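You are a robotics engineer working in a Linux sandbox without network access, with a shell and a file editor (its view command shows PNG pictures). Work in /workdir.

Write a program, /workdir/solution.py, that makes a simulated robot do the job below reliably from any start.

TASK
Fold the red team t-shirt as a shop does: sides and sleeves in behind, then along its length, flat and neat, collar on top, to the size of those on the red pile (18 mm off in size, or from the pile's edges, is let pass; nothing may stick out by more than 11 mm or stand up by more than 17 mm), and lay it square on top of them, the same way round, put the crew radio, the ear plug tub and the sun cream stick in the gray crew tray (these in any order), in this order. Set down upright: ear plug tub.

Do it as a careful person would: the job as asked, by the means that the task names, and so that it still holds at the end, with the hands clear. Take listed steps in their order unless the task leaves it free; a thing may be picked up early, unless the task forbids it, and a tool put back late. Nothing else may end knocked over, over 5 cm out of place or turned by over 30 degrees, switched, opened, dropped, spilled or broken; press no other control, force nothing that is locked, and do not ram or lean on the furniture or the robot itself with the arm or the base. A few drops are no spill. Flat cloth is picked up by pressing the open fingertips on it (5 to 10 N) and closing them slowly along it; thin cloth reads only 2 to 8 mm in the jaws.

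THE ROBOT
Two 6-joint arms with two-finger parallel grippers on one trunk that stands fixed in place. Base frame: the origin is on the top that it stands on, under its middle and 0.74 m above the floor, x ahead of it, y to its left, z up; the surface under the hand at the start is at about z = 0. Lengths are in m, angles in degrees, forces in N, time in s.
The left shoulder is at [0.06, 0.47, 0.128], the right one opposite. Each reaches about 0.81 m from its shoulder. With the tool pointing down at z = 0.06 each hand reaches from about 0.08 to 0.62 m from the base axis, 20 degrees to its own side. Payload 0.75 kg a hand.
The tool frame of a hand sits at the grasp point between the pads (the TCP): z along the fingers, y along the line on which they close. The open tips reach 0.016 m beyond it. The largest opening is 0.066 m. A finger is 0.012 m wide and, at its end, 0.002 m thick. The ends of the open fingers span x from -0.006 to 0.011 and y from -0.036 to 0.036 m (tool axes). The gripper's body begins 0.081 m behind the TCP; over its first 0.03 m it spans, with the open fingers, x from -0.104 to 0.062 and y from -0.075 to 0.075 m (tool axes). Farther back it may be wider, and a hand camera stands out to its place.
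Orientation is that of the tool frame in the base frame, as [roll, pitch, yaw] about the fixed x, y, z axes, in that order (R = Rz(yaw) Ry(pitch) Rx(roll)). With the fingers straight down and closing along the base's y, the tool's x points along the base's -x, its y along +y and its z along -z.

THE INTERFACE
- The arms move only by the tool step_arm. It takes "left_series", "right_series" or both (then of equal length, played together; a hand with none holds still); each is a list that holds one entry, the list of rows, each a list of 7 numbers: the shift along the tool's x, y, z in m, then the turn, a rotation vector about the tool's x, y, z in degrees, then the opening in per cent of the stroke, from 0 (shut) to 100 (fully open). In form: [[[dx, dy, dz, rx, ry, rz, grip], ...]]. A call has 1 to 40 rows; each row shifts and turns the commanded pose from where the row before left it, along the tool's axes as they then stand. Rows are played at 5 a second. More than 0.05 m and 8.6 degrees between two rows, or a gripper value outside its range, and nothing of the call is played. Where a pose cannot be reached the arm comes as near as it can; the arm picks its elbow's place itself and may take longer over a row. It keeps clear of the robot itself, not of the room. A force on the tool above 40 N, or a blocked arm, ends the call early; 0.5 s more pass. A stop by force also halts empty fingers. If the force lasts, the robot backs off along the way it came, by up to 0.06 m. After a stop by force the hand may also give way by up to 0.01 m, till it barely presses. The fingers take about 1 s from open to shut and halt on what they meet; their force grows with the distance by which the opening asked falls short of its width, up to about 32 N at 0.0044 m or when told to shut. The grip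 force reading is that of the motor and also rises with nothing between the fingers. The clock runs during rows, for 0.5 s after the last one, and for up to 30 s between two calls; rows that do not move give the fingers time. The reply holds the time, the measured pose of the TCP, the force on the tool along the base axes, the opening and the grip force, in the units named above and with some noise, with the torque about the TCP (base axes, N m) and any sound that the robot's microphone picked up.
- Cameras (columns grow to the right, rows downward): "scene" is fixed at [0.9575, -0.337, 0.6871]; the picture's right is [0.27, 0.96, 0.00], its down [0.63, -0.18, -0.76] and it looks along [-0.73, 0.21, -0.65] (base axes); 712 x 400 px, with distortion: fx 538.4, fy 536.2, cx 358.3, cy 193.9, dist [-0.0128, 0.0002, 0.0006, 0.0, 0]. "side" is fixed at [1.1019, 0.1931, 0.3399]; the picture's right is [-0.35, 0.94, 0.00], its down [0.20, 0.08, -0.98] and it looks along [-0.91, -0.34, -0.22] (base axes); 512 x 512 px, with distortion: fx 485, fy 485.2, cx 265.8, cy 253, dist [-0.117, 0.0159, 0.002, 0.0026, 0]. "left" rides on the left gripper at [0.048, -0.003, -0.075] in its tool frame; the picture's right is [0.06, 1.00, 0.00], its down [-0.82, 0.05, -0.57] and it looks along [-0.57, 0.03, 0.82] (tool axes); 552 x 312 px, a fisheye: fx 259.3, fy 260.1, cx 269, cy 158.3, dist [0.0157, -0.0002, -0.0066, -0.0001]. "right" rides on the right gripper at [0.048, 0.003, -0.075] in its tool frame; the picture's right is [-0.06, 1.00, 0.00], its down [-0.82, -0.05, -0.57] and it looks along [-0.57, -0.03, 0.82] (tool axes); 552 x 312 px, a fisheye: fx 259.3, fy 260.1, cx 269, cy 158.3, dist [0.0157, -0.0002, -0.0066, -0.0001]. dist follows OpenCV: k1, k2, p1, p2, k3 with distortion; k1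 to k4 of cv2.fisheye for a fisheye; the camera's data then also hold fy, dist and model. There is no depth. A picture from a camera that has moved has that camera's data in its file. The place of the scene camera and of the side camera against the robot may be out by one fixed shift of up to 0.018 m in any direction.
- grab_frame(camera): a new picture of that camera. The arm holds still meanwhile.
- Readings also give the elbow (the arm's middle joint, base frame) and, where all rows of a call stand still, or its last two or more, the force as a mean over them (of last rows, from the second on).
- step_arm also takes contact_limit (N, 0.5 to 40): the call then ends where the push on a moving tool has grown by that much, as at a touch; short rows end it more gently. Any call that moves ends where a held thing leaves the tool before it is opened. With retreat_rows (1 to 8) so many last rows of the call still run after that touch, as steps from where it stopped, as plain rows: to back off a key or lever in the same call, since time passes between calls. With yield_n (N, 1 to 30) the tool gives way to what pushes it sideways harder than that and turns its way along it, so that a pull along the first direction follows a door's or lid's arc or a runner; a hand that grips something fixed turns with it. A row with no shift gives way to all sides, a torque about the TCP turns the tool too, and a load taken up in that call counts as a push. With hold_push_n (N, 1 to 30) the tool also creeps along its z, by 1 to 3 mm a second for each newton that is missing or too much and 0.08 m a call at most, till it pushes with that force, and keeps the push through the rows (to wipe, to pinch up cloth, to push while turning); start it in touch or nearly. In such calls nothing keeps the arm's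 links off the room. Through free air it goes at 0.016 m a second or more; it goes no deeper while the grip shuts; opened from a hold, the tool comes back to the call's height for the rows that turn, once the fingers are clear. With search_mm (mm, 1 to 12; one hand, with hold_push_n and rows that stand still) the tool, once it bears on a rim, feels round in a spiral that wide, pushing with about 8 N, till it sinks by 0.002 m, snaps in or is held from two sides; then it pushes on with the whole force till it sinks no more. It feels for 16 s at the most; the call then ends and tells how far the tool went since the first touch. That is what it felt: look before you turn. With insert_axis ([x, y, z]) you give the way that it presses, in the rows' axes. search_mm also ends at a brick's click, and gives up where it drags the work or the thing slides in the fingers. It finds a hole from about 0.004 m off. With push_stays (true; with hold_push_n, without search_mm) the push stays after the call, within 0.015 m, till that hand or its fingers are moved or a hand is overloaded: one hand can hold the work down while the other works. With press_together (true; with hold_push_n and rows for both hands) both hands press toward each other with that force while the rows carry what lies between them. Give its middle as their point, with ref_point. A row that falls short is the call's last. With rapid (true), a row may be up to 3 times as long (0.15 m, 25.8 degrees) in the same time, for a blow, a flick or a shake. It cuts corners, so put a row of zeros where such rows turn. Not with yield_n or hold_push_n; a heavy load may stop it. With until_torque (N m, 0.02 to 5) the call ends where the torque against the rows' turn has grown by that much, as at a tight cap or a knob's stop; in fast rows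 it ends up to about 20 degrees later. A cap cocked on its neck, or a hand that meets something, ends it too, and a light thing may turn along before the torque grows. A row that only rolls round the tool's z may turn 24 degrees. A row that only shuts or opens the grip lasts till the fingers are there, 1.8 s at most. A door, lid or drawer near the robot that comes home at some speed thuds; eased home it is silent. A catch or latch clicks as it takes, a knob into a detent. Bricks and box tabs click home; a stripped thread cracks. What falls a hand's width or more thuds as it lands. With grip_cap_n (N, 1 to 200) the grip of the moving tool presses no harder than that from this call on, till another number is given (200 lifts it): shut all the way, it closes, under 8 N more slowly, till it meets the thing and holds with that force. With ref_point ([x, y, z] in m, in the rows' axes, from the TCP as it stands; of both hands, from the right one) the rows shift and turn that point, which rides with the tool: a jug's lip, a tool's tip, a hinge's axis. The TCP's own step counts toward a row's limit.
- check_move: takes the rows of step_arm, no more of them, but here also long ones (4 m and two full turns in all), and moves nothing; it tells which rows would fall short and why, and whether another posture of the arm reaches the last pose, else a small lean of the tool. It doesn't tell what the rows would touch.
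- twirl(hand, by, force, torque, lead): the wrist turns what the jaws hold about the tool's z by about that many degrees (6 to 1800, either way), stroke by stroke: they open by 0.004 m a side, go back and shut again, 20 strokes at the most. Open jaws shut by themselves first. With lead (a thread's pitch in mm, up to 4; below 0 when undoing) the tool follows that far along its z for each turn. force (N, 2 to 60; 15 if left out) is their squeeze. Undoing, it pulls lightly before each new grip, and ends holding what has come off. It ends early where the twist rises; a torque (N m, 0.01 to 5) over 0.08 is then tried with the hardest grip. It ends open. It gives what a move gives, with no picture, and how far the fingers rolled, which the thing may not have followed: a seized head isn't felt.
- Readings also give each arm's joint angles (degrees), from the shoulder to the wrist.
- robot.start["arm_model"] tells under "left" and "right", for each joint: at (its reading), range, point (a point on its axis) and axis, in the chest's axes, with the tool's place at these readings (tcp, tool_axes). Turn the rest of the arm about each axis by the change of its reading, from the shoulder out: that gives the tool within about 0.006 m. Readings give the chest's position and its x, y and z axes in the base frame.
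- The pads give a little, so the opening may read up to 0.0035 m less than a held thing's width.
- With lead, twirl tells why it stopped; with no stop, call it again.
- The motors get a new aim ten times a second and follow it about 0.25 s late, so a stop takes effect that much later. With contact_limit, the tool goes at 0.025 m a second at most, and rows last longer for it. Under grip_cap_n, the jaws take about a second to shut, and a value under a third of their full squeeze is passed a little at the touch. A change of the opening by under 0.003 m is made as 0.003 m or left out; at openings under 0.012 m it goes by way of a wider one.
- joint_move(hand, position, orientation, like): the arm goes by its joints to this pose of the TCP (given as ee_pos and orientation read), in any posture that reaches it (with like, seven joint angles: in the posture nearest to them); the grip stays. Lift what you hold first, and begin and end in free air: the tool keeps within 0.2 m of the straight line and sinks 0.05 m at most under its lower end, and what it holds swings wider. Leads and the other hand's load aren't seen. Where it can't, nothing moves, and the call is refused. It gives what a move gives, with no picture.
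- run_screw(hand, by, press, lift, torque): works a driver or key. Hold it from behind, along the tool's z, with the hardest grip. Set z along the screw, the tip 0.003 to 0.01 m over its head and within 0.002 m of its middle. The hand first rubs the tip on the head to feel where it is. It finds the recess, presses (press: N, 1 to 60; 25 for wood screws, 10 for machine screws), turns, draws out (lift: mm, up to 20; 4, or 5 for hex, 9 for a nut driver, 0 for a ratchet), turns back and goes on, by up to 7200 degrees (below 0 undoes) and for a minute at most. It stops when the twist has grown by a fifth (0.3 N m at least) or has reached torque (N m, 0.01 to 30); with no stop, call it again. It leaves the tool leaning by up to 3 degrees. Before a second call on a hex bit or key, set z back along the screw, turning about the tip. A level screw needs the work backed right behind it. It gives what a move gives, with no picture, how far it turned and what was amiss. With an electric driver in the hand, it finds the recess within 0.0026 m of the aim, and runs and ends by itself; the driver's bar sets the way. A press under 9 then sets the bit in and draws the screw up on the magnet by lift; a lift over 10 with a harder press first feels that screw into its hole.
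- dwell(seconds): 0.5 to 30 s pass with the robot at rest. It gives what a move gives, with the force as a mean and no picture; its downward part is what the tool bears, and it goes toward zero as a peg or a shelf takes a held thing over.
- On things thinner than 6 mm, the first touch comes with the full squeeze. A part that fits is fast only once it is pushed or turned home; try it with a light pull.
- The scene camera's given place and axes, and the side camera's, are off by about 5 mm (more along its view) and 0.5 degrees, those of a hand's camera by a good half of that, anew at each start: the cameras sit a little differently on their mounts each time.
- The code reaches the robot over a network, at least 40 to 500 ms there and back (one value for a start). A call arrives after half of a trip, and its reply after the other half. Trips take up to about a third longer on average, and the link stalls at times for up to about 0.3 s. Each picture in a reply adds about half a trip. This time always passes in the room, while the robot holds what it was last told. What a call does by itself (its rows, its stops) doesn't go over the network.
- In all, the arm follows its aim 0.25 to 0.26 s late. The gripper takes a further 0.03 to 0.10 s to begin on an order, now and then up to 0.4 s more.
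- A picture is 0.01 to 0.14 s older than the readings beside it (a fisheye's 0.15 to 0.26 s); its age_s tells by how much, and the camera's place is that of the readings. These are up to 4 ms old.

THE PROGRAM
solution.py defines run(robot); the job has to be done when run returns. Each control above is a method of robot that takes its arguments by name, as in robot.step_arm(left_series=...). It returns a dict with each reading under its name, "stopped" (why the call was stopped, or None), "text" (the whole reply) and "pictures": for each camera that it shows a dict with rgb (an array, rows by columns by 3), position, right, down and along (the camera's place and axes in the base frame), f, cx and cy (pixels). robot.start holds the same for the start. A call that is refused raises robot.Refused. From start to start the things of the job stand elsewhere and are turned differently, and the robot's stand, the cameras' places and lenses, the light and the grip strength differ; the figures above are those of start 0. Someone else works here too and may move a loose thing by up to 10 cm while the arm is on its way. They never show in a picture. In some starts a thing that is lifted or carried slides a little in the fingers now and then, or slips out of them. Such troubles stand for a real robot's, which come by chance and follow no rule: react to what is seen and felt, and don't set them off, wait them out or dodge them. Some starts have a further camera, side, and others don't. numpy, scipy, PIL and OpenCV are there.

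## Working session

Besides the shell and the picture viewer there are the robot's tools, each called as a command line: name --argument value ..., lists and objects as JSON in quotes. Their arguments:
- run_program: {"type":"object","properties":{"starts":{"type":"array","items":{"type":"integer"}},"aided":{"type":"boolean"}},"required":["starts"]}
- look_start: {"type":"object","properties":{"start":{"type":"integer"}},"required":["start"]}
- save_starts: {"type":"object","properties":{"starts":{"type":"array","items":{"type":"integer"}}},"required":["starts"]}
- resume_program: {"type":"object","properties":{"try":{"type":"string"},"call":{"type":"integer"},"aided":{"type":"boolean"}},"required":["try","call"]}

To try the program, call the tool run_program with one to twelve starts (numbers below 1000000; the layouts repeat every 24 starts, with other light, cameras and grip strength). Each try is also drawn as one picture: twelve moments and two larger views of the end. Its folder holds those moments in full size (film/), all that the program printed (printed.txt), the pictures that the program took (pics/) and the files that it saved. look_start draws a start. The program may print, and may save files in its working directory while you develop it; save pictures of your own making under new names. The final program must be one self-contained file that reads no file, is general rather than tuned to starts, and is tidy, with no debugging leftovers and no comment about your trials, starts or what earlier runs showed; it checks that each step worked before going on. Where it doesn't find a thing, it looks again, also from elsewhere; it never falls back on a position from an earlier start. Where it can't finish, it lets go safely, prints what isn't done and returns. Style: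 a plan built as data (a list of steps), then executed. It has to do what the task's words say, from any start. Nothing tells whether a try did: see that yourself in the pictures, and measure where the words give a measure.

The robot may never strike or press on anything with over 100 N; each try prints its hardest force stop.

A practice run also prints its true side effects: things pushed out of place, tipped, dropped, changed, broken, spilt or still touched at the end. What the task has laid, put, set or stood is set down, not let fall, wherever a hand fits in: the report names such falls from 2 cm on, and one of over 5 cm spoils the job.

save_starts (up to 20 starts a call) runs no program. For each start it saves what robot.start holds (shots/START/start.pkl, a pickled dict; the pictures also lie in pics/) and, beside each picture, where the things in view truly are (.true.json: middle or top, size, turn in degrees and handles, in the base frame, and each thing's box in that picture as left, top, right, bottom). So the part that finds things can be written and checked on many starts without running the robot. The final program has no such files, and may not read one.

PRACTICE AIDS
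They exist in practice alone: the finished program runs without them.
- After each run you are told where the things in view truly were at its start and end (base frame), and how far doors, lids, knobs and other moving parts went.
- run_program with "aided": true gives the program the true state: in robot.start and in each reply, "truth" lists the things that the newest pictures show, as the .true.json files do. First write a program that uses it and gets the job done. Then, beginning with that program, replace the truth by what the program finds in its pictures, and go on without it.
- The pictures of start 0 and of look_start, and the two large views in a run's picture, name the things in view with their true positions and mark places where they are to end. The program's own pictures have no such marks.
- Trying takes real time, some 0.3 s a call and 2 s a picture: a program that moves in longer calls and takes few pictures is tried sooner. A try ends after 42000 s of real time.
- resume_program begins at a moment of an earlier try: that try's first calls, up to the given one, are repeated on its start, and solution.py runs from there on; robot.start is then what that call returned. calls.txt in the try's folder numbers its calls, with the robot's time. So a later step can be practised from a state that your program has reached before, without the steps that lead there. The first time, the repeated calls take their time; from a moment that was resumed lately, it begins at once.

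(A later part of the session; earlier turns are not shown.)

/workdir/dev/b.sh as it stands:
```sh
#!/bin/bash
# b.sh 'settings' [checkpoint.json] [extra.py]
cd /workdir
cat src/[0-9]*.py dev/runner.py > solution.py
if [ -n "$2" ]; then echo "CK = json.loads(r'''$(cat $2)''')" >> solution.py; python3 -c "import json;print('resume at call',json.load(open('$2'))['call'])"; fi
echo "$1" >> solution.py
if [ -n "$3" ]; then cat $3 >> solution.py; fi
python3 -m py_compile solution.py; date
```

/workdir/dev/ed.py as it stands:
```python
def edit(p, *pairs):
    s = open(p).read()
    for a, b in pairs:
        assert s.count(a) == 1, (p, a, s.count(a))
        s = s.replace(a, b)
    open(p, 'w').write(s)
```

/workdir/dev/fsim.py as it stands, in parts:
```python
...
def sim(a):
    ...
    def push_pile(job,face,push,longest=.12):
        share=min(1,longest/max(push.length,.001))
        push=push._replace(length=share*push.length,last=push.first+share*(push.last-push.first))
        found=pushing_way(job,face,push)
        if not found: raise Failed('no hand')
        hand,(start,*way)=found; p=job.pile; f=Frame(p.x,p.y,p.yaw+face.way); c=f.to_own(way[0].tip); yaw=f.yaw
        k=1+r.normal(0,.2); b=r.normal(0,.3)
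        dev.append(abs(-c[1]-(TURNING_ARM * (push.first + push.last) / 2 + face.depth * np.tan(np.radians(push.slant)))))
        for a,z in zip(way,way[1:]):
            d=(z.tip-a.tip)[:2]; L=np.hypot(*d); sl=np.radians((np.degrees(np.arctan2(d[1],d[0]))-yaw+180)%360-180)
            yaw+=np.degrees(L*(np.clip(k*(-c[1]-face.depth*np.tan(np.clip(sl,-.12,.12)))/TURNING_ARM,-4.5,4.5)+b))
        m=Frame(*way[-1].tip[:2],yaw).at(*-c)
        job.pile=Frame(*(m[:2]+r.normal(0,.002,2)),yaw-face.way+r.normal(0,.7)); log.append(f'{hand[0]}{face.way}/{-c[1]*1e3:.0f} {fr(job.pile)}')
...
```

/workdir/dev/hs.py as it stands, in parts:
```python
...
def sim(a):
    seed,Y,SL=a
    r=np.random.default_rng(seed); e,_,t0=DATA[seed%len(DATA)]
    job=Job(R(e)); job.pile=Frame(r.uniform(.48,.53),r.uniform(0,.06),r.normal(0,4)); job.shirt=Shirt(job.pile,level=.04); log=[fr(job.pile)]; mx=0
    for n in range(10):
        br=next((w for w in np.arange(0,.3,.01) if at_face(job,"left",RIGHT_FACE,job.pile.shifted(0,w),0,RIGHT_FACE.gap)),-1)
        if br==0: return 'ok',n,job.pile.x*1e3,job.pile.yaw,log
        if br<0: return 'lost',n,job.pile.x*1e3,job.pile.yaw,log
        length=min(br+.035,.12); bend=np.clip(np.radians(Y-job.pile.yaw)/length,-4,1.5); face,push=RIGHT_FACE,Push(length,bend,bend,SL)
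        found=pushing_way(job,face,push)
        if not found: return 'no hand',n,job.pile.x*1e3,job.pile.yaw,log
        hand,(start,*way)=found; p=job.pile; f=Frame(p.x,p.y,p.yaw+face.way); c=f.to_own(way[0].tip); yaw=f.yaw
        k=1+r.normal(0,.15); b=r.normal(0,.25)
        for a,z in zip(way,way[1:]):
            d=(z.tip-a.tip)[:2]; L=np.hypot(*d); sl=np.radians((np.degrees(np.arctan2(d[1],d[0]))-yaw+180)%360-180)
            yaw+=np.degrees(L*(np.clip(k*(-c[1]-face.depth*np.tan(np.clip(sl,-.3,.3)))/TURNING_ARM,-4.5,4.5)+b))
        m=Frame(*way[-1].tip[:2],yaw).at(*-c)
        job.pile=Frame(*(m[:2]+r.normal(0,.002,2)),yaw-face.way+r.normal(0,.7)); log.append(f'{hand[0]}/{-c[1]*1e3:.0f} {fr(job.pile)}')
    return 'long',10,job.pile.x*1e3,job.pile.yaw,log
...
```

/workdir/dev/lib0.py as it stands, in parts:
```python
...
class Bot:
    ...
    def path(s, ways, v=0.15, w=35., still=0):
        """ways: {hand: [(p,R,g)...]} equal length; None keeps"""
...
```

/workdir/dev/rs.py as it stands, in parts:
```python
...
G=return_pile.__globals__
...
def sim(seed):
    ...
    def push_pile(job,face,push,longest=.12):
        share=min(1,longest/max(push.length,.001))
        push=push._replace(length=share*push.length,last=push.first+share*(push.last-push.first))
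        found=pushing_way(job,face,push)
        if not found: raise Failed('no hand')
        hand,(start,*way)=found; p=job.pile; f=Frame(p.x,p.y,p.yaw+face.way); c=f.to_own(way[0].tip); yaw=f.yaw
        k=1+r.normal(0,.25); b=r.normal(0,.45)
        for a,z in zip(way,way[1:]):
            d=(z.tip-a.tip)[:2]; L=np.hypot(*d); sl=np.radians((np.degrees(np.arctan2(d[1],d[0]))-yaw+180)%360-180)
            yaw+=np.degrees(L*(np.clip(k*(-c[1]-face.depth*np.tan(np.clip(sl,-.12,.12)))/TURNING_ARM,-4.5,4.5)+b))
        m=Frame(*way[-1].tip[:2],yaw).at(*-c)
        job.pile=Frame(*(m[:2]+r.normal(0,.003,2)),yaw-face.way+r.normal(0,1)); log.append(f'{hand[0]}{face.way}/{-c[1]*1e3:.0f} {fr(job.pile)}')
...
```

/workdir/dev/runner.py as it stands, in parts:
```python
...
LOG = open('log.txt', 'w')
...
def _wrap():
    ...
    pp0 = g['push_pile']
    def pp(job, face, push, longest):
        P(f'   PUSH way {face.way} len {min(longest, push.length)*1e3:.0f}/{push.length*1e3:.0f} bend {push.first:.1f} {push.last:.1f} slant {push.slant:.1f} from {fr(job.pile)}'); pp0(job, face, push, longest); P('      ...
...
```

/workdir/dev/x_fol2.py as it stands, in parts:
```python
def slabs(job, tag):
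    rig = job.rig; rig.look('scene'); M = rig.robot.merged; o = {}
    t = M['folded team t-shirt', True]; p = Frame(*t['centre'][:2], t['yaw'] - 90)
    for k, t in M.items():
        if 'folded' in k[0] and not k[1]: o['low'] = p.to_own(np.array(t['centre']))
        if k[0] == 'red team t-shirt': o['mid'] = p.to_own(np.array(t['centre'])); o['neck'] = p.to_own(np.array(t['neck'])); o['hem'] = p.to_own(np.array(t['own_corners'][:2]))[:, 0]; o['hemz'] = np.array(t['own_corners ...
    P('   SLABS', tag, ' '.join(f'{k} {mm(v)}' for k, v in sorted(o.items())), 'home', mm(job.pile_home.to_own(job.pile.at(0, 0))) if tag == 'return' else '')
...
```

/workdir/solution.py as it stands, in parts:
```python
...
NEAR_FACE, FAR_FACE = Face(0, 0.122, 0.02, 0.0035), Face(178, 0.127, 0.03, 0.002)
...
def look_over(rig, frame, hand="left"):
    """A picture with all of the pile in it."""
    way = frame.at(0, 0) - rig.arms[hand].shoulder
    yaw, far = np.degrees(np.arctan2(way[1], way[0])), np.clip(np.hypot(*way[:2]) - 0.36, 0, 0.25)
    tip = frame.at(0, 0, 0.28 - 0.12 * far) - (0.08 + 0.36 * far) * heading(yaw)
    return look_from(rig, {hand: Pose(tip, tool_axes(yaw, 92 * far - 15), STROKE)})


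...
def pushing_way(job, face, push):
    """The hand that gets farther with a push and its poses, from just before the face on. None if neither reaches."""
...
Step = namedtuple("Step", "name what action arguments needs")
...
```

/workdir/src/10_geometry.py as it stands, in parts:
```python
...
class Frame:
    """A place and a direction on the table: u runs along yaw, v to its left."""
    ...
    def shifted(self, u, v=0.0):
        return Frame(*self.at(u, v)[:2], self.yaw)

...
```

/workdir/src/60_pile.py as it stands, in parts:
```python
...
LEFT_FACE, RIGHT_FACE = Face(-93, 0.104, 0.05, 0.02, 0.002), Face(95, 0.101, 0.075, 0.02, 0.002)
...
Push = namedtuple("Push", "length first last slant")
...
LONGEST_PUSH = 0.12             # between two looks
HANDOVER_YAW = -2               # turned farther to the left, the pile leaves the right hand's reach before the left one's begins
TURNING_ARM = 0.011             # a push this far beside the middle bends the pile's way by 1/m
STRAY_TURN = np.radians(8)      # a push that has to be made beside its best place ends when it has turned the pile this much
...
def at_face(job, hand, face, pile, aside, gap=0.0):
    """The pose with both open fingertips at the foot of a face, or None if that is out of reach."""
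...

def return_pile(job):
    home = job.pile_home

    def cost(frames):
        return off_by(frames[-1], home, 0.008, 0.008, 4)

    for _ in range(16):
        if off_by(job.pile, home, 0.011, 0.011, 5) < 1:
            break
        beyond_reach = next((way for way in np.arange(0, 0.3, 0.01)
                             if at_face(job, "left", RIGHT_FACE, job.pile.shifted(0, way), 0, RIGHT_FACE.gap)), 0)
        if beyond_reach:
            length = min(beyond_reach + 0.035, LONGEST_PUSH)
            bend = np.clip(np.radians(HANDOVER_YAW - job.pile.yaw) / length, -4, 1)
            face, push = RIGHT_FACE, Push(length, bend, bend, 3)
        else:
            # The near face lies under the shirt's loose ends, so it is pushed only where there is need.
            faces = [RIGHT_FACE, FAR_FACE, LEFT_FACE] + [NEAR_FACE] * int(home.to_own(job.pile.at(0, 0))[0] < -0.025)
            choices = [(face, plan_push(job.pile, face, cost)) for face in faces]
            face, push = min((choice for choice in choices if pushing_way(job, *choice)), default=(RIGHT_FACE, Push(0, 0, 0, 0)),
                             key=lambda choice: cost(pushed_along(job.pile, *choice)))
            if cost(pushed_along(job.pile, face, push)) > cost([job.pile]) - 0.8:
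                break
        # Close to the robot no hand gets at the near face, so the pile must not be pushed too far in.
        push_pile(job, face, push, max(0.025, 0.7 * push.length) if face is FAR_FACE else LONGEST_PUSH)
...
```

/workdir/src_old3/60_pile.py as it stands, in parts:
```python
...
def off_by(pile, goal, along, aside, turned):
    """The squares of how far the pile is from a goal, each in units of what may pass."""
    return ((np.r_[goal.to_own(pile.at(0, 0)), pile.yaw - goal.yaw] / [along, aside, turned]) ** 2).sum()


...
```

```bash
cd /workdir && export OMP_NUM_THREADS=1 && python3 - <<'E'
import sys; sys.path.insert(0,'dev')
from ed import edit
edit('src/60_pile.py',
("""HANDOVER_YAW = -2               # turned farther to the left, the pile leaves the right hand's reach before the left one's begins
""","""HANDOVER = Frame(0.45, 0.35, 0)     # the end of the lane along which the left hand's reach begins before the right one's ends
"""),
("""def return_pile(job):
    home = job.pile_home

    def cost(frames):
        return off_by(frames[-1], home, 0.008, 0.008, 4)

    for _ in range(16):
        if off_by(job.pile, home, 0.011, 0.011, 5) < 1:
            break
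        beyond_reach = next((way for way in np.arange(0, 0.3, 0.01)
                             if at_face(job, "left", RIGHT_FACE, job.pile.shifted(0, way), 0, RIGHT_FACE.gap)), 0)
        if beyond_reach:
            length = min(beyond_reach + 0.035, LONGEST_PUSH)
            bend = np.clip(np.radians(HANDOVER_YAW - job.pile.yaw) / length, -4, 1)
            face, push = RIGHT_FACE, Push(length, bend, bend, 3)
        else:
""","""def handover_push(job):
    \"\"\"The push along the lane to where the left hand reaches the pile's right face. None if it does so now.\"\"\"
    pile = job.pile
    beyond_reach = [way for way in np.arange(0, HANDOVER.y - pile.y, 0.01)
                    if not at_face(job, "left", RIGHT_FACE, pile.shifted(0, way), 0, RIGHT_FACE.gap)]
    if not beyond_reach:
        return None
    length = min(max(beyond_reach) + 0.04, LONGEST_PUSH)
    bend = np.clip(np.radians(HANDOVER.yaw - pile.yaw) / length, -4, 1.5)
    course = np.degrees(np.arctan2(0.2, HANDOVER.x - pile.x) - bend * length / 2)
    return Push(length, bend, bend, np.clip(course - pile.yaw - RIGHT_FACE.way, 0, 12))


def return_pile(job):
    home = job.pile_home

    def cost(frames):
        return off_by(frames[-1], home, 0.008, 0.008, 4)

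    for _ in range(20):
        if off_by(job.pile, home, 0.011, 0.011, 5) < 1:
            break
        face, push = RIGHT_FACE, handover_push(job)
        if not push:
"""))
edit('dev/hs.py',("""        br=next((w for w in np.arange(0,.3,.01) if at_face(job,"left",RIGHT_FACE,job.pile.shifted(0,w),0,RIGHT_FACE.gap)),-1)
        if br==0: return 'ok',n,job.pile.x*1e3,job.pile.yaw,log
        if br<0: return 'lost',n,job.pile.x*1e3,job.pile.yaw,log
        length=min(br+.035,.12); bend=np.clip(np.radians(Y-job.pile.yaw)/length,-4,1.5); face,push=RIGHT_FACE,Push(length,bend,bend,SL)
""","""        G['HANDOVER']=Frame(SL,.35,Y); face,push=RIGHT_FACE,handover_push(job)
        if not push: return 'ok',n,job.pile.x*1e3,job.pile.yaw,log
"""))
edit('dev/rs.py',("k=1+r.normal(0,.25); b=r.normal(0,.45)","k=1+r.normal(0,.2); b=r.normal(0,.3)"),("np.clip(sl,-.12,.12)","np.clip(sl,-.3,.3)"))
E
python3 dev/hs.py '[(y,s) for s in (.44,.45) for y in (-2,0,2)]' 150 v | cut -c1-330; python3 dev/rs.py 400 | cut -c1-600; cat dev/x_fol2.py; grep -n "^[A-Z_]* *=" dev/runner.py; grep -n "137" ~/.bash_history 2>/dev/null | tail -3; sed -n '/^def run/,$p' dev/runner.py
```

```text
-2 0.44 {'ok': 150} n [3. 5. 6.] x [471. 500. 528.] yaw [-20. -12.  -6.  -2.]
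0 0.44 {'ok': 150} n [3. 5. 6.] x [470. 500. 531.] yaw [-20. -13.  -5.  -0.]
2 0.44 {'ok': 150} n [3. 5. 7.] x [467. 505. 536.] yaw [-22. -15.  -5.   1.]
-2 0.45 {'ok': 150} n [3. 5. 6.] x [476. 501. 528.] yaw [-20. -13.  -7.  -2.]
0 0.45 {'ok': 150} n [3. 5. 6.] x [476. 504. 531.] yaw [-20. -14.  -6.  -1.]
2 0.45 {'ok': 150} n [3. 6. 7.] x [473. 507. 537.] yaw [-22. -14.  -5.  -0.]
Counter({'ok': 400}) pushes [ 7.  8. 11.] err [ 6. 13. 23. 28.] yaw [2. 4. 6. 8.] near 5

def slabs(job, tag):
    rig = job.rig; rig.look('scene'); M = rig.robot.merged; o = {}
    t = M['folded team t-shirt', True]; p = Frame(*t['centre'][:2], t['yaw'] - 90)
    for k, t in M.items():
        if 'folded' in k[0] and not k[1]: o['low'] = p.to_own(np.array(t['centre']))
        if k[0] == 'red team t-shirt': o['mid'] = p.to_own(np.array(t['centre'])); o['neck'] = p.to_own(np.array(t['neck'])); o['hem'] = p.to_own(np.array(t['own_corners'][:2]))[:, 0]; o['hemz'] = np.array(t['own_corners'])[:2, 2]; o['top'] = t['top_z']
    P('   SLABS', tag, ' '.join(f'{k} {mm(v)}' for k, v in sorted(o.items())), 'home', mm(job.pile_home.to_own(job.pile.at(0, 0))) if tag == 'return' else '')
def after(step):
    def act(job):
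        try: step.action(job)
        finally: slabs(job, step.name)
    return step._replace(action=act)
PLAN = [after(s) if s.name in ('fetch', 'smooth', 'return') else s for s in PLAN]
shift0 = top_shirt_shift
def top_shirt_shift(job):
    r = shift0(job); slabs(job, f'held shift {r*1e3:.1f}'); return r
7:LOG = open('log.txt', 'w')
def run(robot):
    _wrap()
    job, done = Job(Rig(Counted(robot, CK['call'] if CK else 0))), {None}
    if CK: load(job, CK); done |= set(CK['done'])
    for step in PLAN:
        if step.name in done or (ONLY and step.name not in ONLY): continue
        if step.needs not in done and not ONLY: P('Not done:', step.what); continue
        P(f"== {step.name} t={job.rig.reply['time_s']:.0f} real={time.time()-T0:.0f} call={job.rig.robot.n}"); VIEWS.clear(); ok = True
        try:
            perform(job, step); done.add(step.name)
        except (Failed, robot.Refused) as trouble:
            P(f'Not done: {step.what} ({trouble})'); ok = False; snap(job.rig); let_go(job.rig)
        finally:
            if step.name in SIDES and job.shirt: sides(job)
            if SNAP and step.name not in ('shirt', 'pile', 'stick', 'tub', 'radio'): snap(job.rig); truths(job.rig)
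            pickle.dump(VIEWS, open(step.name + '.pkl', 'wb')); save(job, step.name, done)
        if step.name == 'shirt' and ok: P('   open shirt', sh(job.shirt))
        if step.name == STOP or (not ok and STOP): break
    P(f"== end t={job.rig.reply['time_s']:.0f} real={time.time()-T0:.0f} call={job.rig.robot.n}")
def sides(job, near=True):
    """low views of the shirt from both sides and from the collar end"""
    rig, s = job.rig, job.shirt; f = s.frame; z = s.level + 0.035
    mid = min(s.length, 0.3) / 2
    try:
        look_from(rig, {h: Pose(f.at(mid, a.side * 0.22, z + 0.12), tool_axes(f.yaw - 90 * a.side, 0), STROKE) for h, a in rig.arms.items()})
        look_from(rig, {h: Pose(f.at(mid, a.side * 0.19, z + 0.03), tool_axes(f.yaw - 90 * a.side, 25), STROKE) for h, a in rig.arms.items()})
        rig.move({h: [Pose(f.at(mid, a.side * 0.22, z + 0.14))] for h, a in rig.arms.items()}, speed=TRAVEL)
        rig.park()
        if s.level:
            look_from(rig, {'left': Pose(f.at(-0.10, 0, z + 0.1), tool_axes(f.yaw, 0), STROKE)})
            look_from(rig, {'left': Pose(f.at(-0.09, 0, z + 0.03), tool_axes(f.yaw, 22), STROKE)})
            rig.move({'left': [Pose(f.at(-0.09, 0, z + 0.15))]}, speed=TRAVEL); rig.park(['left'])
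    except Failed as e: P('   sides failed', e)
```

```bash
cd /workdir && sed -n 1,8p dev/runner.py | cut -c1-200; cat dev/x_fol2.py > dev/x_near.py && cat >> dev/x_near.py <<'E'
def near_test(job):
    job.pile_home = job.pile.shifted(0.04)
    if not at_face(job, 'left', NEAR_FACE, job.pile, 0.0, 0.02) and not pushing_way(job, NEAR_FACE, Push(.04, 0, 0, 0)): return P('   SLABS near face out of reach')
    P('   SLABS near test'); look_over(job.rig, job.pile)
    try: return_pile(job)
    finally: slabs(job, 'return')
PLAN = PLAN[:9] + [Step('near', 'near test', near_test, (), 'return')]
P0 = P
def P(*a):
    t = ' '.join(map(str, a)); LOG.write(t + '\n'); LOG.flush()
    if 'Not done' in t: print(t)
E
dev/b.sh "STOP='near'; SNAP=False; SIDES=()" '' dev/x_near.py
```

```text
# ======================= dev runner =======================
import pickle, json, time, sys
from numpy import array
np.set_printoptions(linewidth=200, suppress=True, precision=4)
T0 = time.time(); VIEWS = []; CK = None; ONLY = None; STOP = None; SNAP = True; VERBOSE = True; SIDES = ('length', 'lay')
LOG = open('log.txt', 'w')
def P(*a):
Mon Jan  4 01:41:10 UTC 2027
```

run_program --starts '[563,559,547,541,550,558,557,555,529,517]' --aided true

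```text
start 563: the program crashed; ended at 175 s after 92 calls; force stops 0; side effects: none; picture: runs/141_start563/film.png
truly, at the start (base frame, m): red team t-shirt middle [0.321, 0.1, 0.002], its own corners (two of the hem, then the upper outer ends) [[0.581, -0.082, 0.002], [0.581, 0.282, 0.003], [0.194, 0.374, 0.003], [0.194, -0.174, 0.003]], the middle of its top edge [0.097, 0.1, 0.002], 100% lying open; crew radio middle [0.523, -0.219, 0.015], turned 91.0 degrees; gray crew tray top [0.335, -0.3, 0.004], turned 90.0 degrees; ear plug tub middle [0.53, -0.288, 0.023], turned 92.0 degrees; sun cream stick middle [0.504, -0.351, 0.035], turned 94.0 degrees; gray crew tray middle [0.335, -0.3, 0.015], turned 90.0 degrees
truly, at the end (base frame, m): red team t-shirt middle [0.243, 0.034, 0.017], its own corners (two of the hem, then the upper outer ends) [[0.295, 0.017, 0.001], [0.287, 0.069, 0.001], [0.205, -0.037, 0.015], [0.199, 0.1, 0.015]], the middle of its top edge [0.113, 0.033, 0.002], 25% lying open; crew radio middle [0.523, -0.219, 0.015], turned 91.0 degrees; gray crew tray top [0.335, -0.3, 0.004], turned 90.0 degrees; ear plug tub middle [0.53, -0.288, 0.023], turned 92.0 degrees; sun cream stick middle [0.504, -0.351, 0.035], turned 94.0 degrees; folded team t-shirt middle [0.417, 0.494, 0.031], turned 96.0 degrees; folded team t-shirt middle [0.416, 0.487, 0.01], turned 93.0 degrees; gray crew tray middle [0.335, -0.3, 0.015], turned 90.0 degrees
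Traceback (most recent call last):
  File "solution.py", line 1606, in run
    perform(job, step); done.add(step.name)
    ~~~~~~~^^^^^^^^^^^
  File "solution.py", line 1503, in perform
    step.action(job, *step.arguments)
    ~~~~~~~~~~~^^^^^^^^^^^^^^^^^^^^^^
  File "solution.py", line 1641, in act
    try: step.action(job)
         ~~~~~~~~~~~^^^^^
  File "solution.py", line 1012, in fetch_pile
    push_pile(job, face, plan_push(job.pile, face, cost))
    ~~~~~~~~~^^^^^^^^^^^^^^^^^^^^^^^^^^^^^^^^^^^^^^^^^^^^
TypeError: _wrap.<locals>.pp() missing 1 required positional argument: 'longest'

start 559: the program crashed; ended at 173 s after 95 calls; force stops 0; side effects: none; picture: runs/141_start559/film.png
truly, at the start (base frame, m): red team t-shirt middle [0.371, 0.05, 0.002], its own corners (two of the hem, then the upper outer ends) [[0.631, -0.132, 0.002], [0.631, 0.232, 0.003], [0.244, 0.324, 0.003], [0.244, -0.224, 0.003]], the middle of its top edge [0.147, 0.05, 0.002], 100% lying open; crew radio middle [0.572, -0.248, 0.015], turned 88.0 degrees; gray crew tray top [0.385, -0.35, 0.004], turned 90.0 degrees; ear plug tub middle [0.521, -0.332, 0.023], turned 91.0 degrees; sun cream stick middle [0.578, -0.406, 0.035], turned 102.0 degrees; folded team t-shirt middle [0.373, 0.471, 0.031], turned 110.0 degrees; folded team t-shirt middle [0.375, 0.464, 0.01], turned 108.0 degrees; gray crew tray middle [0.385, -0.35, 0.015], turned 90.0 degrees
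truly, at the end (base frame, m): red team t-shirt middle [0.234, 0.034, 0.015], its own corners (two of the hem, then the upper outer ends) [[0.281, -0.002, 0.001], [0.282, 0.079, 0.001], [0.192, -0.038, 0.017], [0.188, 0.098, 0.011]], the middle of its top edge [0.102, 0.046, 0.002], 26% lying open; crew radio middle [0.572, -0.248, 0.015], turned 88.0 degrees; gray crew tray top [0.385, -0.35, 0.004], turned 90.0 degrees; ear plug tub middle [0.521, -0.332, 0.023], turned 91.0 degrees; sun cream stick middle [0.578, -0.406, 0.035], turned 102.0 degrees; folded team t-shirt middle [0.373, 0.471, 0.031], turned 110.0 degrees; folded team t-shirt middle [0.375, 0.464, 0.01], turned 108.0 degrees; gray crew tray middle [0.385, -0.35, 0.015], turned 90.0 degrees
Traceback (most recent call last):
  File "solution.py", line 1606, in run
    perform(job, step); done.add(step.name)
    ~~~~~~~^^^^^^^^^^^
  File "solution.py", line 1503, in perform
    step.action(job, *step.arguments)
    ~~~~~~~~~~~^^^^^^^^^^^^^^^^^^^^^^
  File "solution.py", line 1641, in act
    try: step.action(job)
         ~~~~~~~~~~~^^^^^
  File "solution.py", line 1012, in fetch_pile
    push_pile(job, face, plan_push(job.pile, face, cost))
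    ~~~~~~~~~^^^^^^^^^^^^^^^^^^^^^^^^^^^^^^^^^^^^^^^^^^^^
TypeError: _wrap.<locals>.pp() missing 1 required positional argument: 'longest'

start 547: the program crashed; ended at 147 s after 98 calls; force stops 0; side effects: none; picture: runs/141_start547/film.png
truly, at the start (base frame, m): red team t-shirt middle [0.371, 0.05, 0.002], its own corners (two of the hem, then the upper outer ends) [[0.631, -0.132, 0.002], [0.631, 0.232, 0.003], [0.244, 0.324, 0.003], [0.244, -0.224, 0.003]], the middle of its top edge [0.147, 0.05, 0.002], 100% lying open; crew radio middle [0.562, -0.198, 0.015], turned 100.0 degrees; gray crew tray top [0.385, -0.35, 0.004], turned 90.0 degrees; ear plug tub middle [0.589, -0.319, 0.023], turned 123.0 degrees; sun cream stick middle [0.559, -0.413, 0.035], turned 108.0 degrees; folded team t-shirt middle [0.381, 0.474, 0.031], turned 97.0 degrees; folded team t-shirt middle [0.38, 0.466, 0.01], turned 94.0 degrees; gray crew tray middle [0.385, -0.35, 0.015], turned 90.0 degrees
truly, at the end (base frame, m): red team t-shirt middle [0.232, 0.038, 0.015], its own corners (two of the hem, then the upper outer ends) [[0.283, -0.009, 0.002], [0.281, 0.082, 0.001], [0.187, -0.033, 0.015], [0.191, 0.089, 0.014]], the middle of its top edge [0.101, 0.055, 0.002], 26% lying open; crew radio middle [0.562, -0.198, 0.015], turned 100.0 degrees; gray crew tray top [0.385, -0.35, 0.004], turned 90.0 degrees; ear plug tub middle [0.589, -0.319, 0.023], turned 123.0 degrees; sun cream stick middle [0.559, -0.413, 0.035], turned 108.0 degrees; folded team t-shirt middle [0.381, 0.474, 0.031], turned 97.0 degrees; folded team t-shirt middle [0.38, 0.466, 0.01], turned 94.0 degrees; gray crew tray middle [0.385, -0.35, 0.015], turned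 90.0 degrees
Traceback (most recent call last):
  File "solution.py", line 1606, in run
    perform(job, step); done.add(step.name)
    ~~~~~~~^^^^^^^^^^^
  File "solution.py", line 1503, in perform
    step.action(job, *step.arguments)
    ~~~~~~~~~~~^^^^^^^^^^^^^^^^^^^^^^
  File "solution.py", line 1641, in act
    try: step.action(job)
         ~~~~~~~~~~~^^^^^
  File "solution.py", line 1012, in fetch_pile
    push_pile(job, face, plan_push(job.pile, face, cost))
    ~~~~~~~~~^^^^^^^^^^^^^^^^^^^^^^^^^^^^^^^^^^^^^^^^^^^^
TypeError: _wrap.<locals>.pp() missing 1 required positional argument: 'longest'

start 541: the program crashed; ended at 148 s after 98 calls; force stops 0; side effects: none; picture: runs/141_start541/film.png
truly, at the start (base frame, m): red team t-shirt middle [0.371, 0.05, 0.002], its own corners (two of the hem, then the upper outer ends) [[0.631, -0.132, 0.002], [0.631, 0.232, 0.003], [0.244, 0.324, 0.003], [0.244, -0.224, 0.003]], the middle of its top edge [0.147, 0.05, 0.002], 100% lying open; crew radio middle [0.547, -0.202, 0.015], turned 97.0 degrees; gray crew tray top [0.385, -0.35, 0.004], turned 90.0 degrees; ear plug tub middle [0.565, -0.281, 0.023], turned 67.0 degrees; sun cream stick middle [0.557, -0.417, 0.035], turned 105.0 degrees; folded team t-shirt middle [0.477, 0.426, 0.031], turned 87.0 degrees; folded team t-shirt middle [0.479, 0.426, 0.01], turned 84.0 degrees; gray crew tray middle [0.385, -0.35, 0.015], turned 90.0 degrees
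truly, at the end (base frame, m): red team t-shirt middle [0.234, 0.036, 0.015], its own corners (two of the hem, then the upper outer ends) [[0.281, 0.016, 0.001], [0.275, 0.077, 0.001], [0.195, -0.035, 0.016], [0.184, 0.088, 0.013]], the middle of its top edge [0.105, 0.033, 0.002], 26% lying open; crew radio middle [0.547, -0.202, 0.015], turned 97.0 degrees; gray crew tray top [0.385, -0.35, 0.004], turned 90.0 degrees; ear plug tub middle [0.565, -0.281, 0.023], turned 67.0 degrees; sun cream stick middle [0.557, -0.417, 0.035], turned 105.0 degrees; folded team t-shirt middle [0.477, 0.426, 0.031], turned 87.0 degrees; folded team t-shirt middle [0.479, 0.426, 0.01], turned 84.0 degrees; gray crew tray middle [0.385, -0.35, 0.015], turned 90.0 degrees
Traceback (most recent call last):
  File "solution.py", line 1606, in run
    perform(job, step); done.add(step.name)
    ~~~~~~~^^^^^^^^^^^
  File "solution.py", line 1503, in perform
    step.action(job, *step.arguments)
    ~~~~~~~~~~~^^^^^^^^^^^^^^^^^^^^^^
  File "solution.py", line 1641, in act
    try: step.action(job)
         ~~~~~~~~~~~^^^^^
  File "solution.py", line 1012, in fetch_pile
    push_pile(job, face, plan_push(job.pile, face, cost))
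    ~~~~~~~~~^^^^^^^^^^^^^^^^^^^^^^^^^^^^^^^^^^^^^^^^^^^^
TypeError: _wrap.<locals>.pp() missing 1 required positional argument: 'longest'

start 550: the program crashed; ended at 185 s after 98 calls; force stops 0; side effects: none; picture: runs/141_start550/film.png
truly, at the start (base frame, m): red team t-shirt middle [0.371, 0.05, 0.002], its own corners (two of the hem, then the upper outer ends) [[0.631, -0.132, 0.002], [0.631, 0.232, 0.003], [0.244, 0.324, 0.003], [0.244, -0.224, 0.003]], the middle of its top edge [0.147, 0.05, 0.002], 100% lying open; crew radio middle [0.521, -0.218, 0.015], turned 91.0 degrees; gray crew tray top [0.385, -0.35, 0.004], turned 90.0 degrees; ear plug tub middle [0.531, -0.315, 0.023], turned 84.0 degrees; sun cream stick middle [0.542, -0.429, 0.035], turned 81.0 degrees; gray crew tray middle [0.385, -0.35, 0.015], turned 90.0 degrees
truly, at the end (base frame, m): red team t-shirt middle [0.242, 0.037, 0.016], its own corners (two of the hem, then the upper outer ends) [[0.297, 0.002, 0.001], [0.288, 0.049, 0.001], [0.193, -0.04, 0.01], [0.202, 0.096, 0.012]], the middle of its top edge [0.108, 0.043, 0.002], 25% lying open; crew radio middle [0.521, -0.218, 0.015], turned 91.0 degrees; gray crew tray top [0.385, -0.35, 0.004], turned 90.0 degrees; ear plug tub middle [0.531, -0.315, 0.023], turned 84.0 degrees; sun cream stick middle [0.542, -0.429, 0.035], turned 81.0 degrees; folded team t-shirt middle [0.382, 0.471, 0.031], turned 103.0 degrees; folded team t-shirt middle [0.383, 0.462, 0.01], turned 100.0 degrees; gray crew tray middle [0.385, -0.35, 0.015], turned 90.0 degrees
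Traceback (most recent call last):
  File "solution.py", line 1606, in run
    perform(job, step); done.add(step.name)
    ~~~~~~~^^^^^^^^^^^
  File "solution.py", line 1503, in perform
    step.action(job, *step.arguments)
    ~~~~~~~~~~~^^^^^^^^^^^^^^^^^^^^^^
  File "solution.py", line 1641, in act
    try: step.action(job)
         ~~~~~~~~~~~^^^^^
  File "solution.py", line 1012, in fetch_pile
    push_pile(job, face, plan_push(job.pile, face, cost))
    ~~~~~~~~~^^^^^^^^^^^^^^^^^^^^^^^^^^^^^^^^^^^^^^^^^^^^
TypeError: _wrap.<locals>.pp() missing 1 required positional argument: 'longest'

start 558: the program crashed; ended at 148 s after 92 calls; force stops 0; side effects: none; picture: runs/141_start558/film.png
truly, at the start (base frame, m): red team t-shirt middle [0.321, 0.05, 0.002], its own corners (two of the hem, then the upper outer ends) [[0.581, -0.132, 0.002], [0.581, 0.232, 0.003], [0.194, 0.324, 0.003], [0.194, -0.224, 0.003]], the middle of its top edge [0.097, 0.05, 0.002], 100% lying open; crew radio middle [0.505, -0.224, 0.015], turned 74.0 degrees; gray crew tray top [0.335, -0.35, 0.004], turned 90.0 degrees; ear plug tub middle [0.508, -0.324, 0.023], turned 78.0 degrees; sun cream stick middle [0.516, -0.421, 0.035], turned 109.0 degrees; folded team t-shirt middle [0.322, 0.493, 0.031], turned 117.0 degrees; folded team t-shirt middle [0.325, 0.491, 0.01], turned 115.0 degrees; gray crew tray middle [0.335, -0.35, 0.015], turned 90.0 degrees
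truly, at the end (base frame, m): red team t-shirt middle [0.242, 0.032, 0.015], its own corners (two of the hem, then the upper outer ends) [[0.283, -0.021, 0.001], [0.29, 0.067, 0.001], [0.196, -0.037, 0.016], [0.201, 0.088, 0.012]], the middle of its top edge [0.11, 0.043, 0.002], 27% lying open; crew radio middle [0.505, -0.224, 0.015], turned 74.0 degrees; gray crew tray top [0.335, -0.35, 0.004], turned 90.0 degrees; ear plug tub middle [0.508, -0.324, 0.023], turned 78.0 degrees; sun cream stick middle [0.516, -0.421, 0.035], turned 109.0 degrees; folded team t-shirt middle [0.322, 0.493, 0.031], turned 117.0 degrees; folded team t-shirt middle [0.325, 0.491, 0.01], turned 115.0 degrees; gray crew tray middle [0.335, -0.35, 0.015], turned 90.0 degrees
Traceback (most recent call last):
  File "solution.py", line 1606, in run
    perform(job, step); done.add(step.name)
    ~~~~~~~^^^^^^^^^^^
  File "solution.py", line 1503, in perform
    step.action(job, *step.arguments)
    ~~~~~~~~~~~^^^^^^^^^^^^^^^^^^^^^^
  File "solution.py", line 1641, in act
    try: step.action(job)
         ~~~~~~~~~~~^^^^^
  File "solution.py", line 1012, in fetch_pile
    push_pile(job, face, plan_push(job.pile, face, cost))
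    ~~~~~~~~~^^^^^^^^^^^^^^^^^^^^^^^^^^^^^^^^^^^^^^^^^^^^
TypeError: _wrap.<locals>.pp() missing 1 required positional argument: 'longest'

start 557: the program crashed; ended at 139 s after 92 calls; force stops 0; side effects: none; picture: runs/141_start557/film.png
truly, at the start (base frame, m): red team t-shirt middle [0.321, 0.05, 0.002], its own corners (two of the hem, then the upper outer ends) [[0.581, -0.132, 0.002], [0.581, 0.232, 0.003], [0.194, 0.324, 0.003], [0.194, -0.224, 0.003]], the middle of its top edge [0.097, 0.05, 0.002], 100% lying open; crew radio middle [0.503, -0.244, 0.015], turned 109.0 degrees; gray crew tray top [0.335, -0.35, 0.004], turned 90.0 degrees; ear plug tub middle [0.556, -0.337, 0.023], turned 82.0 degrees; sun cream stick middle [0.512, -0.41, 0.035], turned 86.0 degrees; gray crew tray middle [0.335, -0.35, 0.015], turned 90.0 degrees
truly, at the end (base frame, m): red team t-shirt middle [0.24, 0.033, 0.015], its own corners (two of the hem, then the upper outer ends) [[0.292, -0.011, 0.001], [0.287, 0.073, 0.001], [0.192, -0.042, 0.011], [0.206, 0.091, 0.019]], the middle of its top edge [0.109, 0.037, 0.002], 26% lying open; crew radio middle [0.503, -0.244, 0.015], turned 109.0 degrees; gray crew tray top [0.335, -0.35, 0.004], turned 90.0 degrees; ear plug tub middle [0.556, -0.337, 0.023], turned 82.0 degrees; sun cream stick middle [0.512, -0.41, 0.035], turned 86.0 degrees; folded team t-shirt middle [0.386, 0.475, 0.031], turned 94.0 degrees; folded team t-shirt middle [0.386, 0.469, 0.01], turned 92.0 degrees; gray crew tray middle [0.335, -0.35, 0.015], turned 90.0 degrees
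Traceback (most recent call last):
  File "solution.py", line 1606, in run
    perform(job, step); done.add(step.name)
    ~~~~~~~^^^^^^^^^^^
  File "solution.py", line 1503, in perform
    step.action(job, *step.arguments)
    ~~~~~~~~~~~^^^^^^^^^^^^^^^^^^^^^^
  File "solution.py", line 1641, in act
    try: step.action(job)
         ~~~~~~~~~~~^^^^^
  File "solution.py", line 1012, in fetch_pile
    push_pile(job, face, plan_push(job.pile, face, cost))
    ~~~~~~~~~^^^^^^^^^^^^^^^^^^^^^^^^^^^^^^^^^^^^^^^^^^^^
TypeError: _wrap.<locals>.pp() missing 1 required positional argument: 'longest'

start 555: the program crashed; ended at 138 s after 89 calls; force stops 0; side effects: none; picture: runs/141_start555/film.png
truly, at the start (base frame, m): red team t-shirt middle [0.321, 0.1, 0.002], its own corners (two of the hem, then the upper outer ends) [[0.581, -0.082, 0.002], [0.581, 0.282, 0.003], [0.194, 0.374, 0.003], [0.194, -0.174, 0.003]], the middle of its top edge [0.097, 0.1, 0.002], 100% lying open; crew radio middle [0.499, -0.222, 0.015], turned 85.0 degrees; gray crew tray top [0.335, -0.3, 0.004], turned 90.0 degrees; ear plug tub middle [0.527, -0.3, 0.023], turned 117.0 degrees; sun cream stick middle [0.49, -0.369, 0.035], turned 118.0 degrees; gray crew tray middle [0.335, -0.3, 0.015], turned 90.0 degrees
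truly, at the end (base frame, m): red team t-shirt middle [0.24, 0.037, 0.015], its own corners (two of the hem, then the upper outer ends) [[0.289, -0.003, 0.001], [0.283, 0.077, 0.001], [0.195, -0.033, 0.018], [0.204, 0.079, 0.015]], the middle of its top edge [0.11, 0.044, 0.002], 26% lying open; crew radio middle [0.499, -0.222, 0.015], turned 85.0 degrees; gray crew tray top [0.335, -0.3, 0.004], turned 90.0 degrees; ear plug tub middle [0.527, -0.3, 0.023], turned 117.0 degrees; sun cream stick middle [0.49, -0.369, 0.035], turned 118.0 degrees; folded team t-shirt middle [0.407, 0.472, 0.031], turned 89.0 degrees; folded team t-shirt middle [0.41, 0.47, 0.01], turned 86.0 degrees; gray crew tray middle [0.335, -0.3, 0.015], turned 90.0 degrees
Traceback (most recent call last):
  File "solution.py", line 1606, in run
    perform(job, step); done.add(step.name)
    ~~~~~~~^^^^^^^^^^^
  File "solution.py", line 1503, in perform
    step.action(job, *step.arguments)
    ~~~~~~~~~~~^^^^^^^^^^^^^^^^^^^^^^
  File "solution.py", line 1641, in act
    try: step.action(job)
         ~~~~~~~~~~~^^^^^
  File "solution.py", line 1012, in fetch_pile
    push_pile(job, face, plan_push(job.pile, face, cost))
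    ~~~~~~~~~^^^^^^^^^^^^^^^^^^^^^^^^^^^^^^^^^^^^^^^^^^^^
TypeError: _wrap.<locals>.pp() missing 1 required positional argument: 'longest'

start 529: the program crashed; ended at 142 s after 92 calls; force stops 0; side effects: none; picture: runs/141_start529/film.png
truly, at the start (base frame, m): red team t-shirt middle [0.321, 0.05, 0.002], its own corners (two of the hem, then the upper outer ends) [[0.581, -0.132, 0.002], [0.581, 0.232, 0.003], [0.194, 0.324, 0.003], [0.194, -0.224, 0.003]], the middle of its top edge [0.097, 0.05, 0.002], 100% lying open; crew radio middle [0.417, -0.208, 0.015], turned 77.0 degrees; gray crew tray top [0.335, -0.35, 0.004], turned 90.0 degrees; ear plug tub middle [0.501, -0.335, 0.023], turned 73.0 degrees; sun cream stick middle [0.539, -0.415, 0.035], turned 76.0 degrees; folded team t-shirt middle [0.359, 0.49, 0.031], turned 91.0 degrees; folded team t-shirt middle [0.362, 0.486, 0.01], turned 89.0 degrees; gray crew tray middle [0.335, -0.35, 0.015], turned 90.0 degrees
truly, at the end (base frame, m): red team t-shirt middle [0.242, 0.041, 0.015], its own corners (two of the hem, then the upper outer ends) [[0.288, -0.002, 0.001], [0.286, 0.066, 0.001], [0.195, -0.031, 0.016], [0.197, 0.095, 0.009]], the middle of its top edge [0.111, 0.049, 0.002], 26% lying open; crew radio middle [0.417, -0.208, 0.015], turned 77.0 degrees; gray crew tray top [0.335, -0.35, 0.004], turned 90.0 degrees; ear plug tub middle [0.501, -0.335, 0.023], turned 73.0 degrees; sun cream stick middle [0.539, -0.415, 0.035], turned 76.0 degrees; folded team t-shirt middle [0.359, 0.49, 0.031], turned 91.0 degrees; folded team t-shirt middle [0.362, 0.486, 0.01], turned 89.0 degrees; gray crew tray middle [0.335, -0.35, 0.015], turned 90.0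 degrees
Traceback (most recent call last):
  File "solution.py", line 1606, in run
    perform(job, step); done.add(step.name)
    ~~~~~~~^^^^^^^^^^^
  File "solution.py", line 1503, in perform
    step.action(job, *step.arguments)
    ~~~~~~~~~~~^^^^^^^^^^^^^^^^^^^^^^
  File "solution.py", line 1641, in act
    try: step.action(job)
         ~~~~~~~~~~~^^^^^
  File "solution.py", line 1012, in fetch_pile
    push_pile(job, face, plan_push(job.pile, face, cost))
    ~~~~~~~~~^^^^^^^^^^^^^^^^^^^^^^^^^^^^^^^^^^^^^^^^^^^^
TypeError: _wrap.<locals>.pp() missing 1 required positional argument: 'longest'

start 517: the program crashed; ended at 151 s after 95 calls; force stops 0; side effects: none; picture: runs/141_start517/film.png
truly, at the start (base frame, m): red team t-shirt middle [0.371, 0.05, 0.002], its own corners (two of the hem, then the upper outer ends) [[0.631, -0.132, 0.002], [0.631, 0.232, 0.003], [0.244, 0.324, 0.003], [0.244, -0.224, 0.003]], the middle of its top edge [0.147, 0.05, 0.002], 100% lying open; crew radio middle [0.547, -0.202, 0.015], turned 97.0 degrees; gray crew tray top [0.385, -0.35, 0.004], turned 90.0 degrees; ear plug tub middle [0.565, -0.281, 0.023], turned 67.0 degrees; sun cream stick middle [0.557, -0.417, 0.035], turned 105.0 degrees; folded team t-shirt middle [0.477, 0.426, 0.031], turned 87.0 degrees; folded team t-shirt middle [0.479, 0.426, 0.01], turned 84.0 degrees; gray crew tray middle [0.385, -0.35, 0.015], turned 90.0 degrees
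truly, at the end (base frame, m): red team t-shirt middle [0.231, 0.034, 0.016], its own corners (two of the hem, then the upper outer ends) [[0.276, -0.008, 0.001], [0.276, 0.061, 0.001], [0.181, -0.038, 0.013], [0.199, 0.089, 0.015]], the middle of its top edge [0.099, 0.04, 0.002], 26% lying open; crew radio middle [0.547, -0.202, 0.015], turned 97.0 degrees; gray crew tray top [0.385, -0.35, 0.004], turned 90.0 degrees; ear plug tub middle [0.565, -0.281, 0.023], turned 67.0 degrees; sun cream stick middle [0.557, -0.417, 0.035], turned 105.0 degrees; folded team t-shirt middle [0.477, 0.426, 0.031], turned 87.0 degrees; folded team t-shirt middle [0.479, 0.426, 0.01], turned 84.0 degrees; gray crew tray middle [0.385, -0.35, 0.015], turned 90.0 degrees
Traceback (most recent call last):
  File "solution.py", line 1606, in run
    perform(job, step); done.add(step.name)
    ~~~~~~~^^^^^^^^^^^
  File "solution.py", line 1503, in perform
    step.action(job, *step.arguments)
    ~~~~~~~~~~~^^^^^^^^^^^^^^^^^^^^^^
  File "solution.py", line 1641, in act
    try: step.action(job)
         ~~~~~~~~~~~^^^^^
  File "solution.py", line 1012, in fetch_pile
    push_pile(job, face, plan_push(job.pile, face, cost))
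    ~~~~~~~~~^^^^^^^^^^^^^^^^^^^^^^^^^^^^^^^^^^^^^^^^^^^^
TypeError: _wrap.<locals>.pp() missing 1 required positional argument: 'longest'
```

```bash
cd /workdir && grep -n -A8 "def pp" dev/runner.py | cut -c1-260; sed -i 's/def pp(job, face, push, longest)/def pp(job, face, push, longest=LONGEST_PUSH)/' dev/runner.py; grep -n "def pp" dev/runner.py; grep -n "RETURNING_PUSH\|FETCHING_PUSH" dev/runner.py src/*.py; dev/b.sh "STOP='near'; SNAP=False; SIDES=()" '' dev/x_near.py
```

```text
35:    def pp(job, face, push, longest):
36-        P(f'   PUSH way {face.way} len {min(longest, push.length)*1e3:.0f}/{push.length*1e3:.0f} bend {push.first:.1f} {push.last:.1f} slant {push.slant:.1f} from {fr(job.pile)}'); pp0(job, face, push, longest); P('      -> pile', fr(job.pile))
37-    g['push_pile'] = pp
38-    look0, play0, fs0, fp0, st0, mo0 = Rig.look, Rig.play, g['fit_shirt'], g['fit_place'], g['spot_thing'], g['match_outline']
39-    def look(rig, camera):
40-        v = look0(rig, camera); p, A = v.place(); c = dict(v.picture); c['position'] = p; c['right'], c['down'], c['along'] = A.T; c['name'] = camera; c['truth'] = rig.robot.truth; c['call'] = rig.robot.n
41-        VIEWS.append(c); return v
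42-    def play(rig, rows, **o):
43-        r = play0(rig, rows, **o)
35:    def pp(job, face, push, longest=LONGEST_PUSH):
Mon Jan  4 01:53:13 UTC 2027
```

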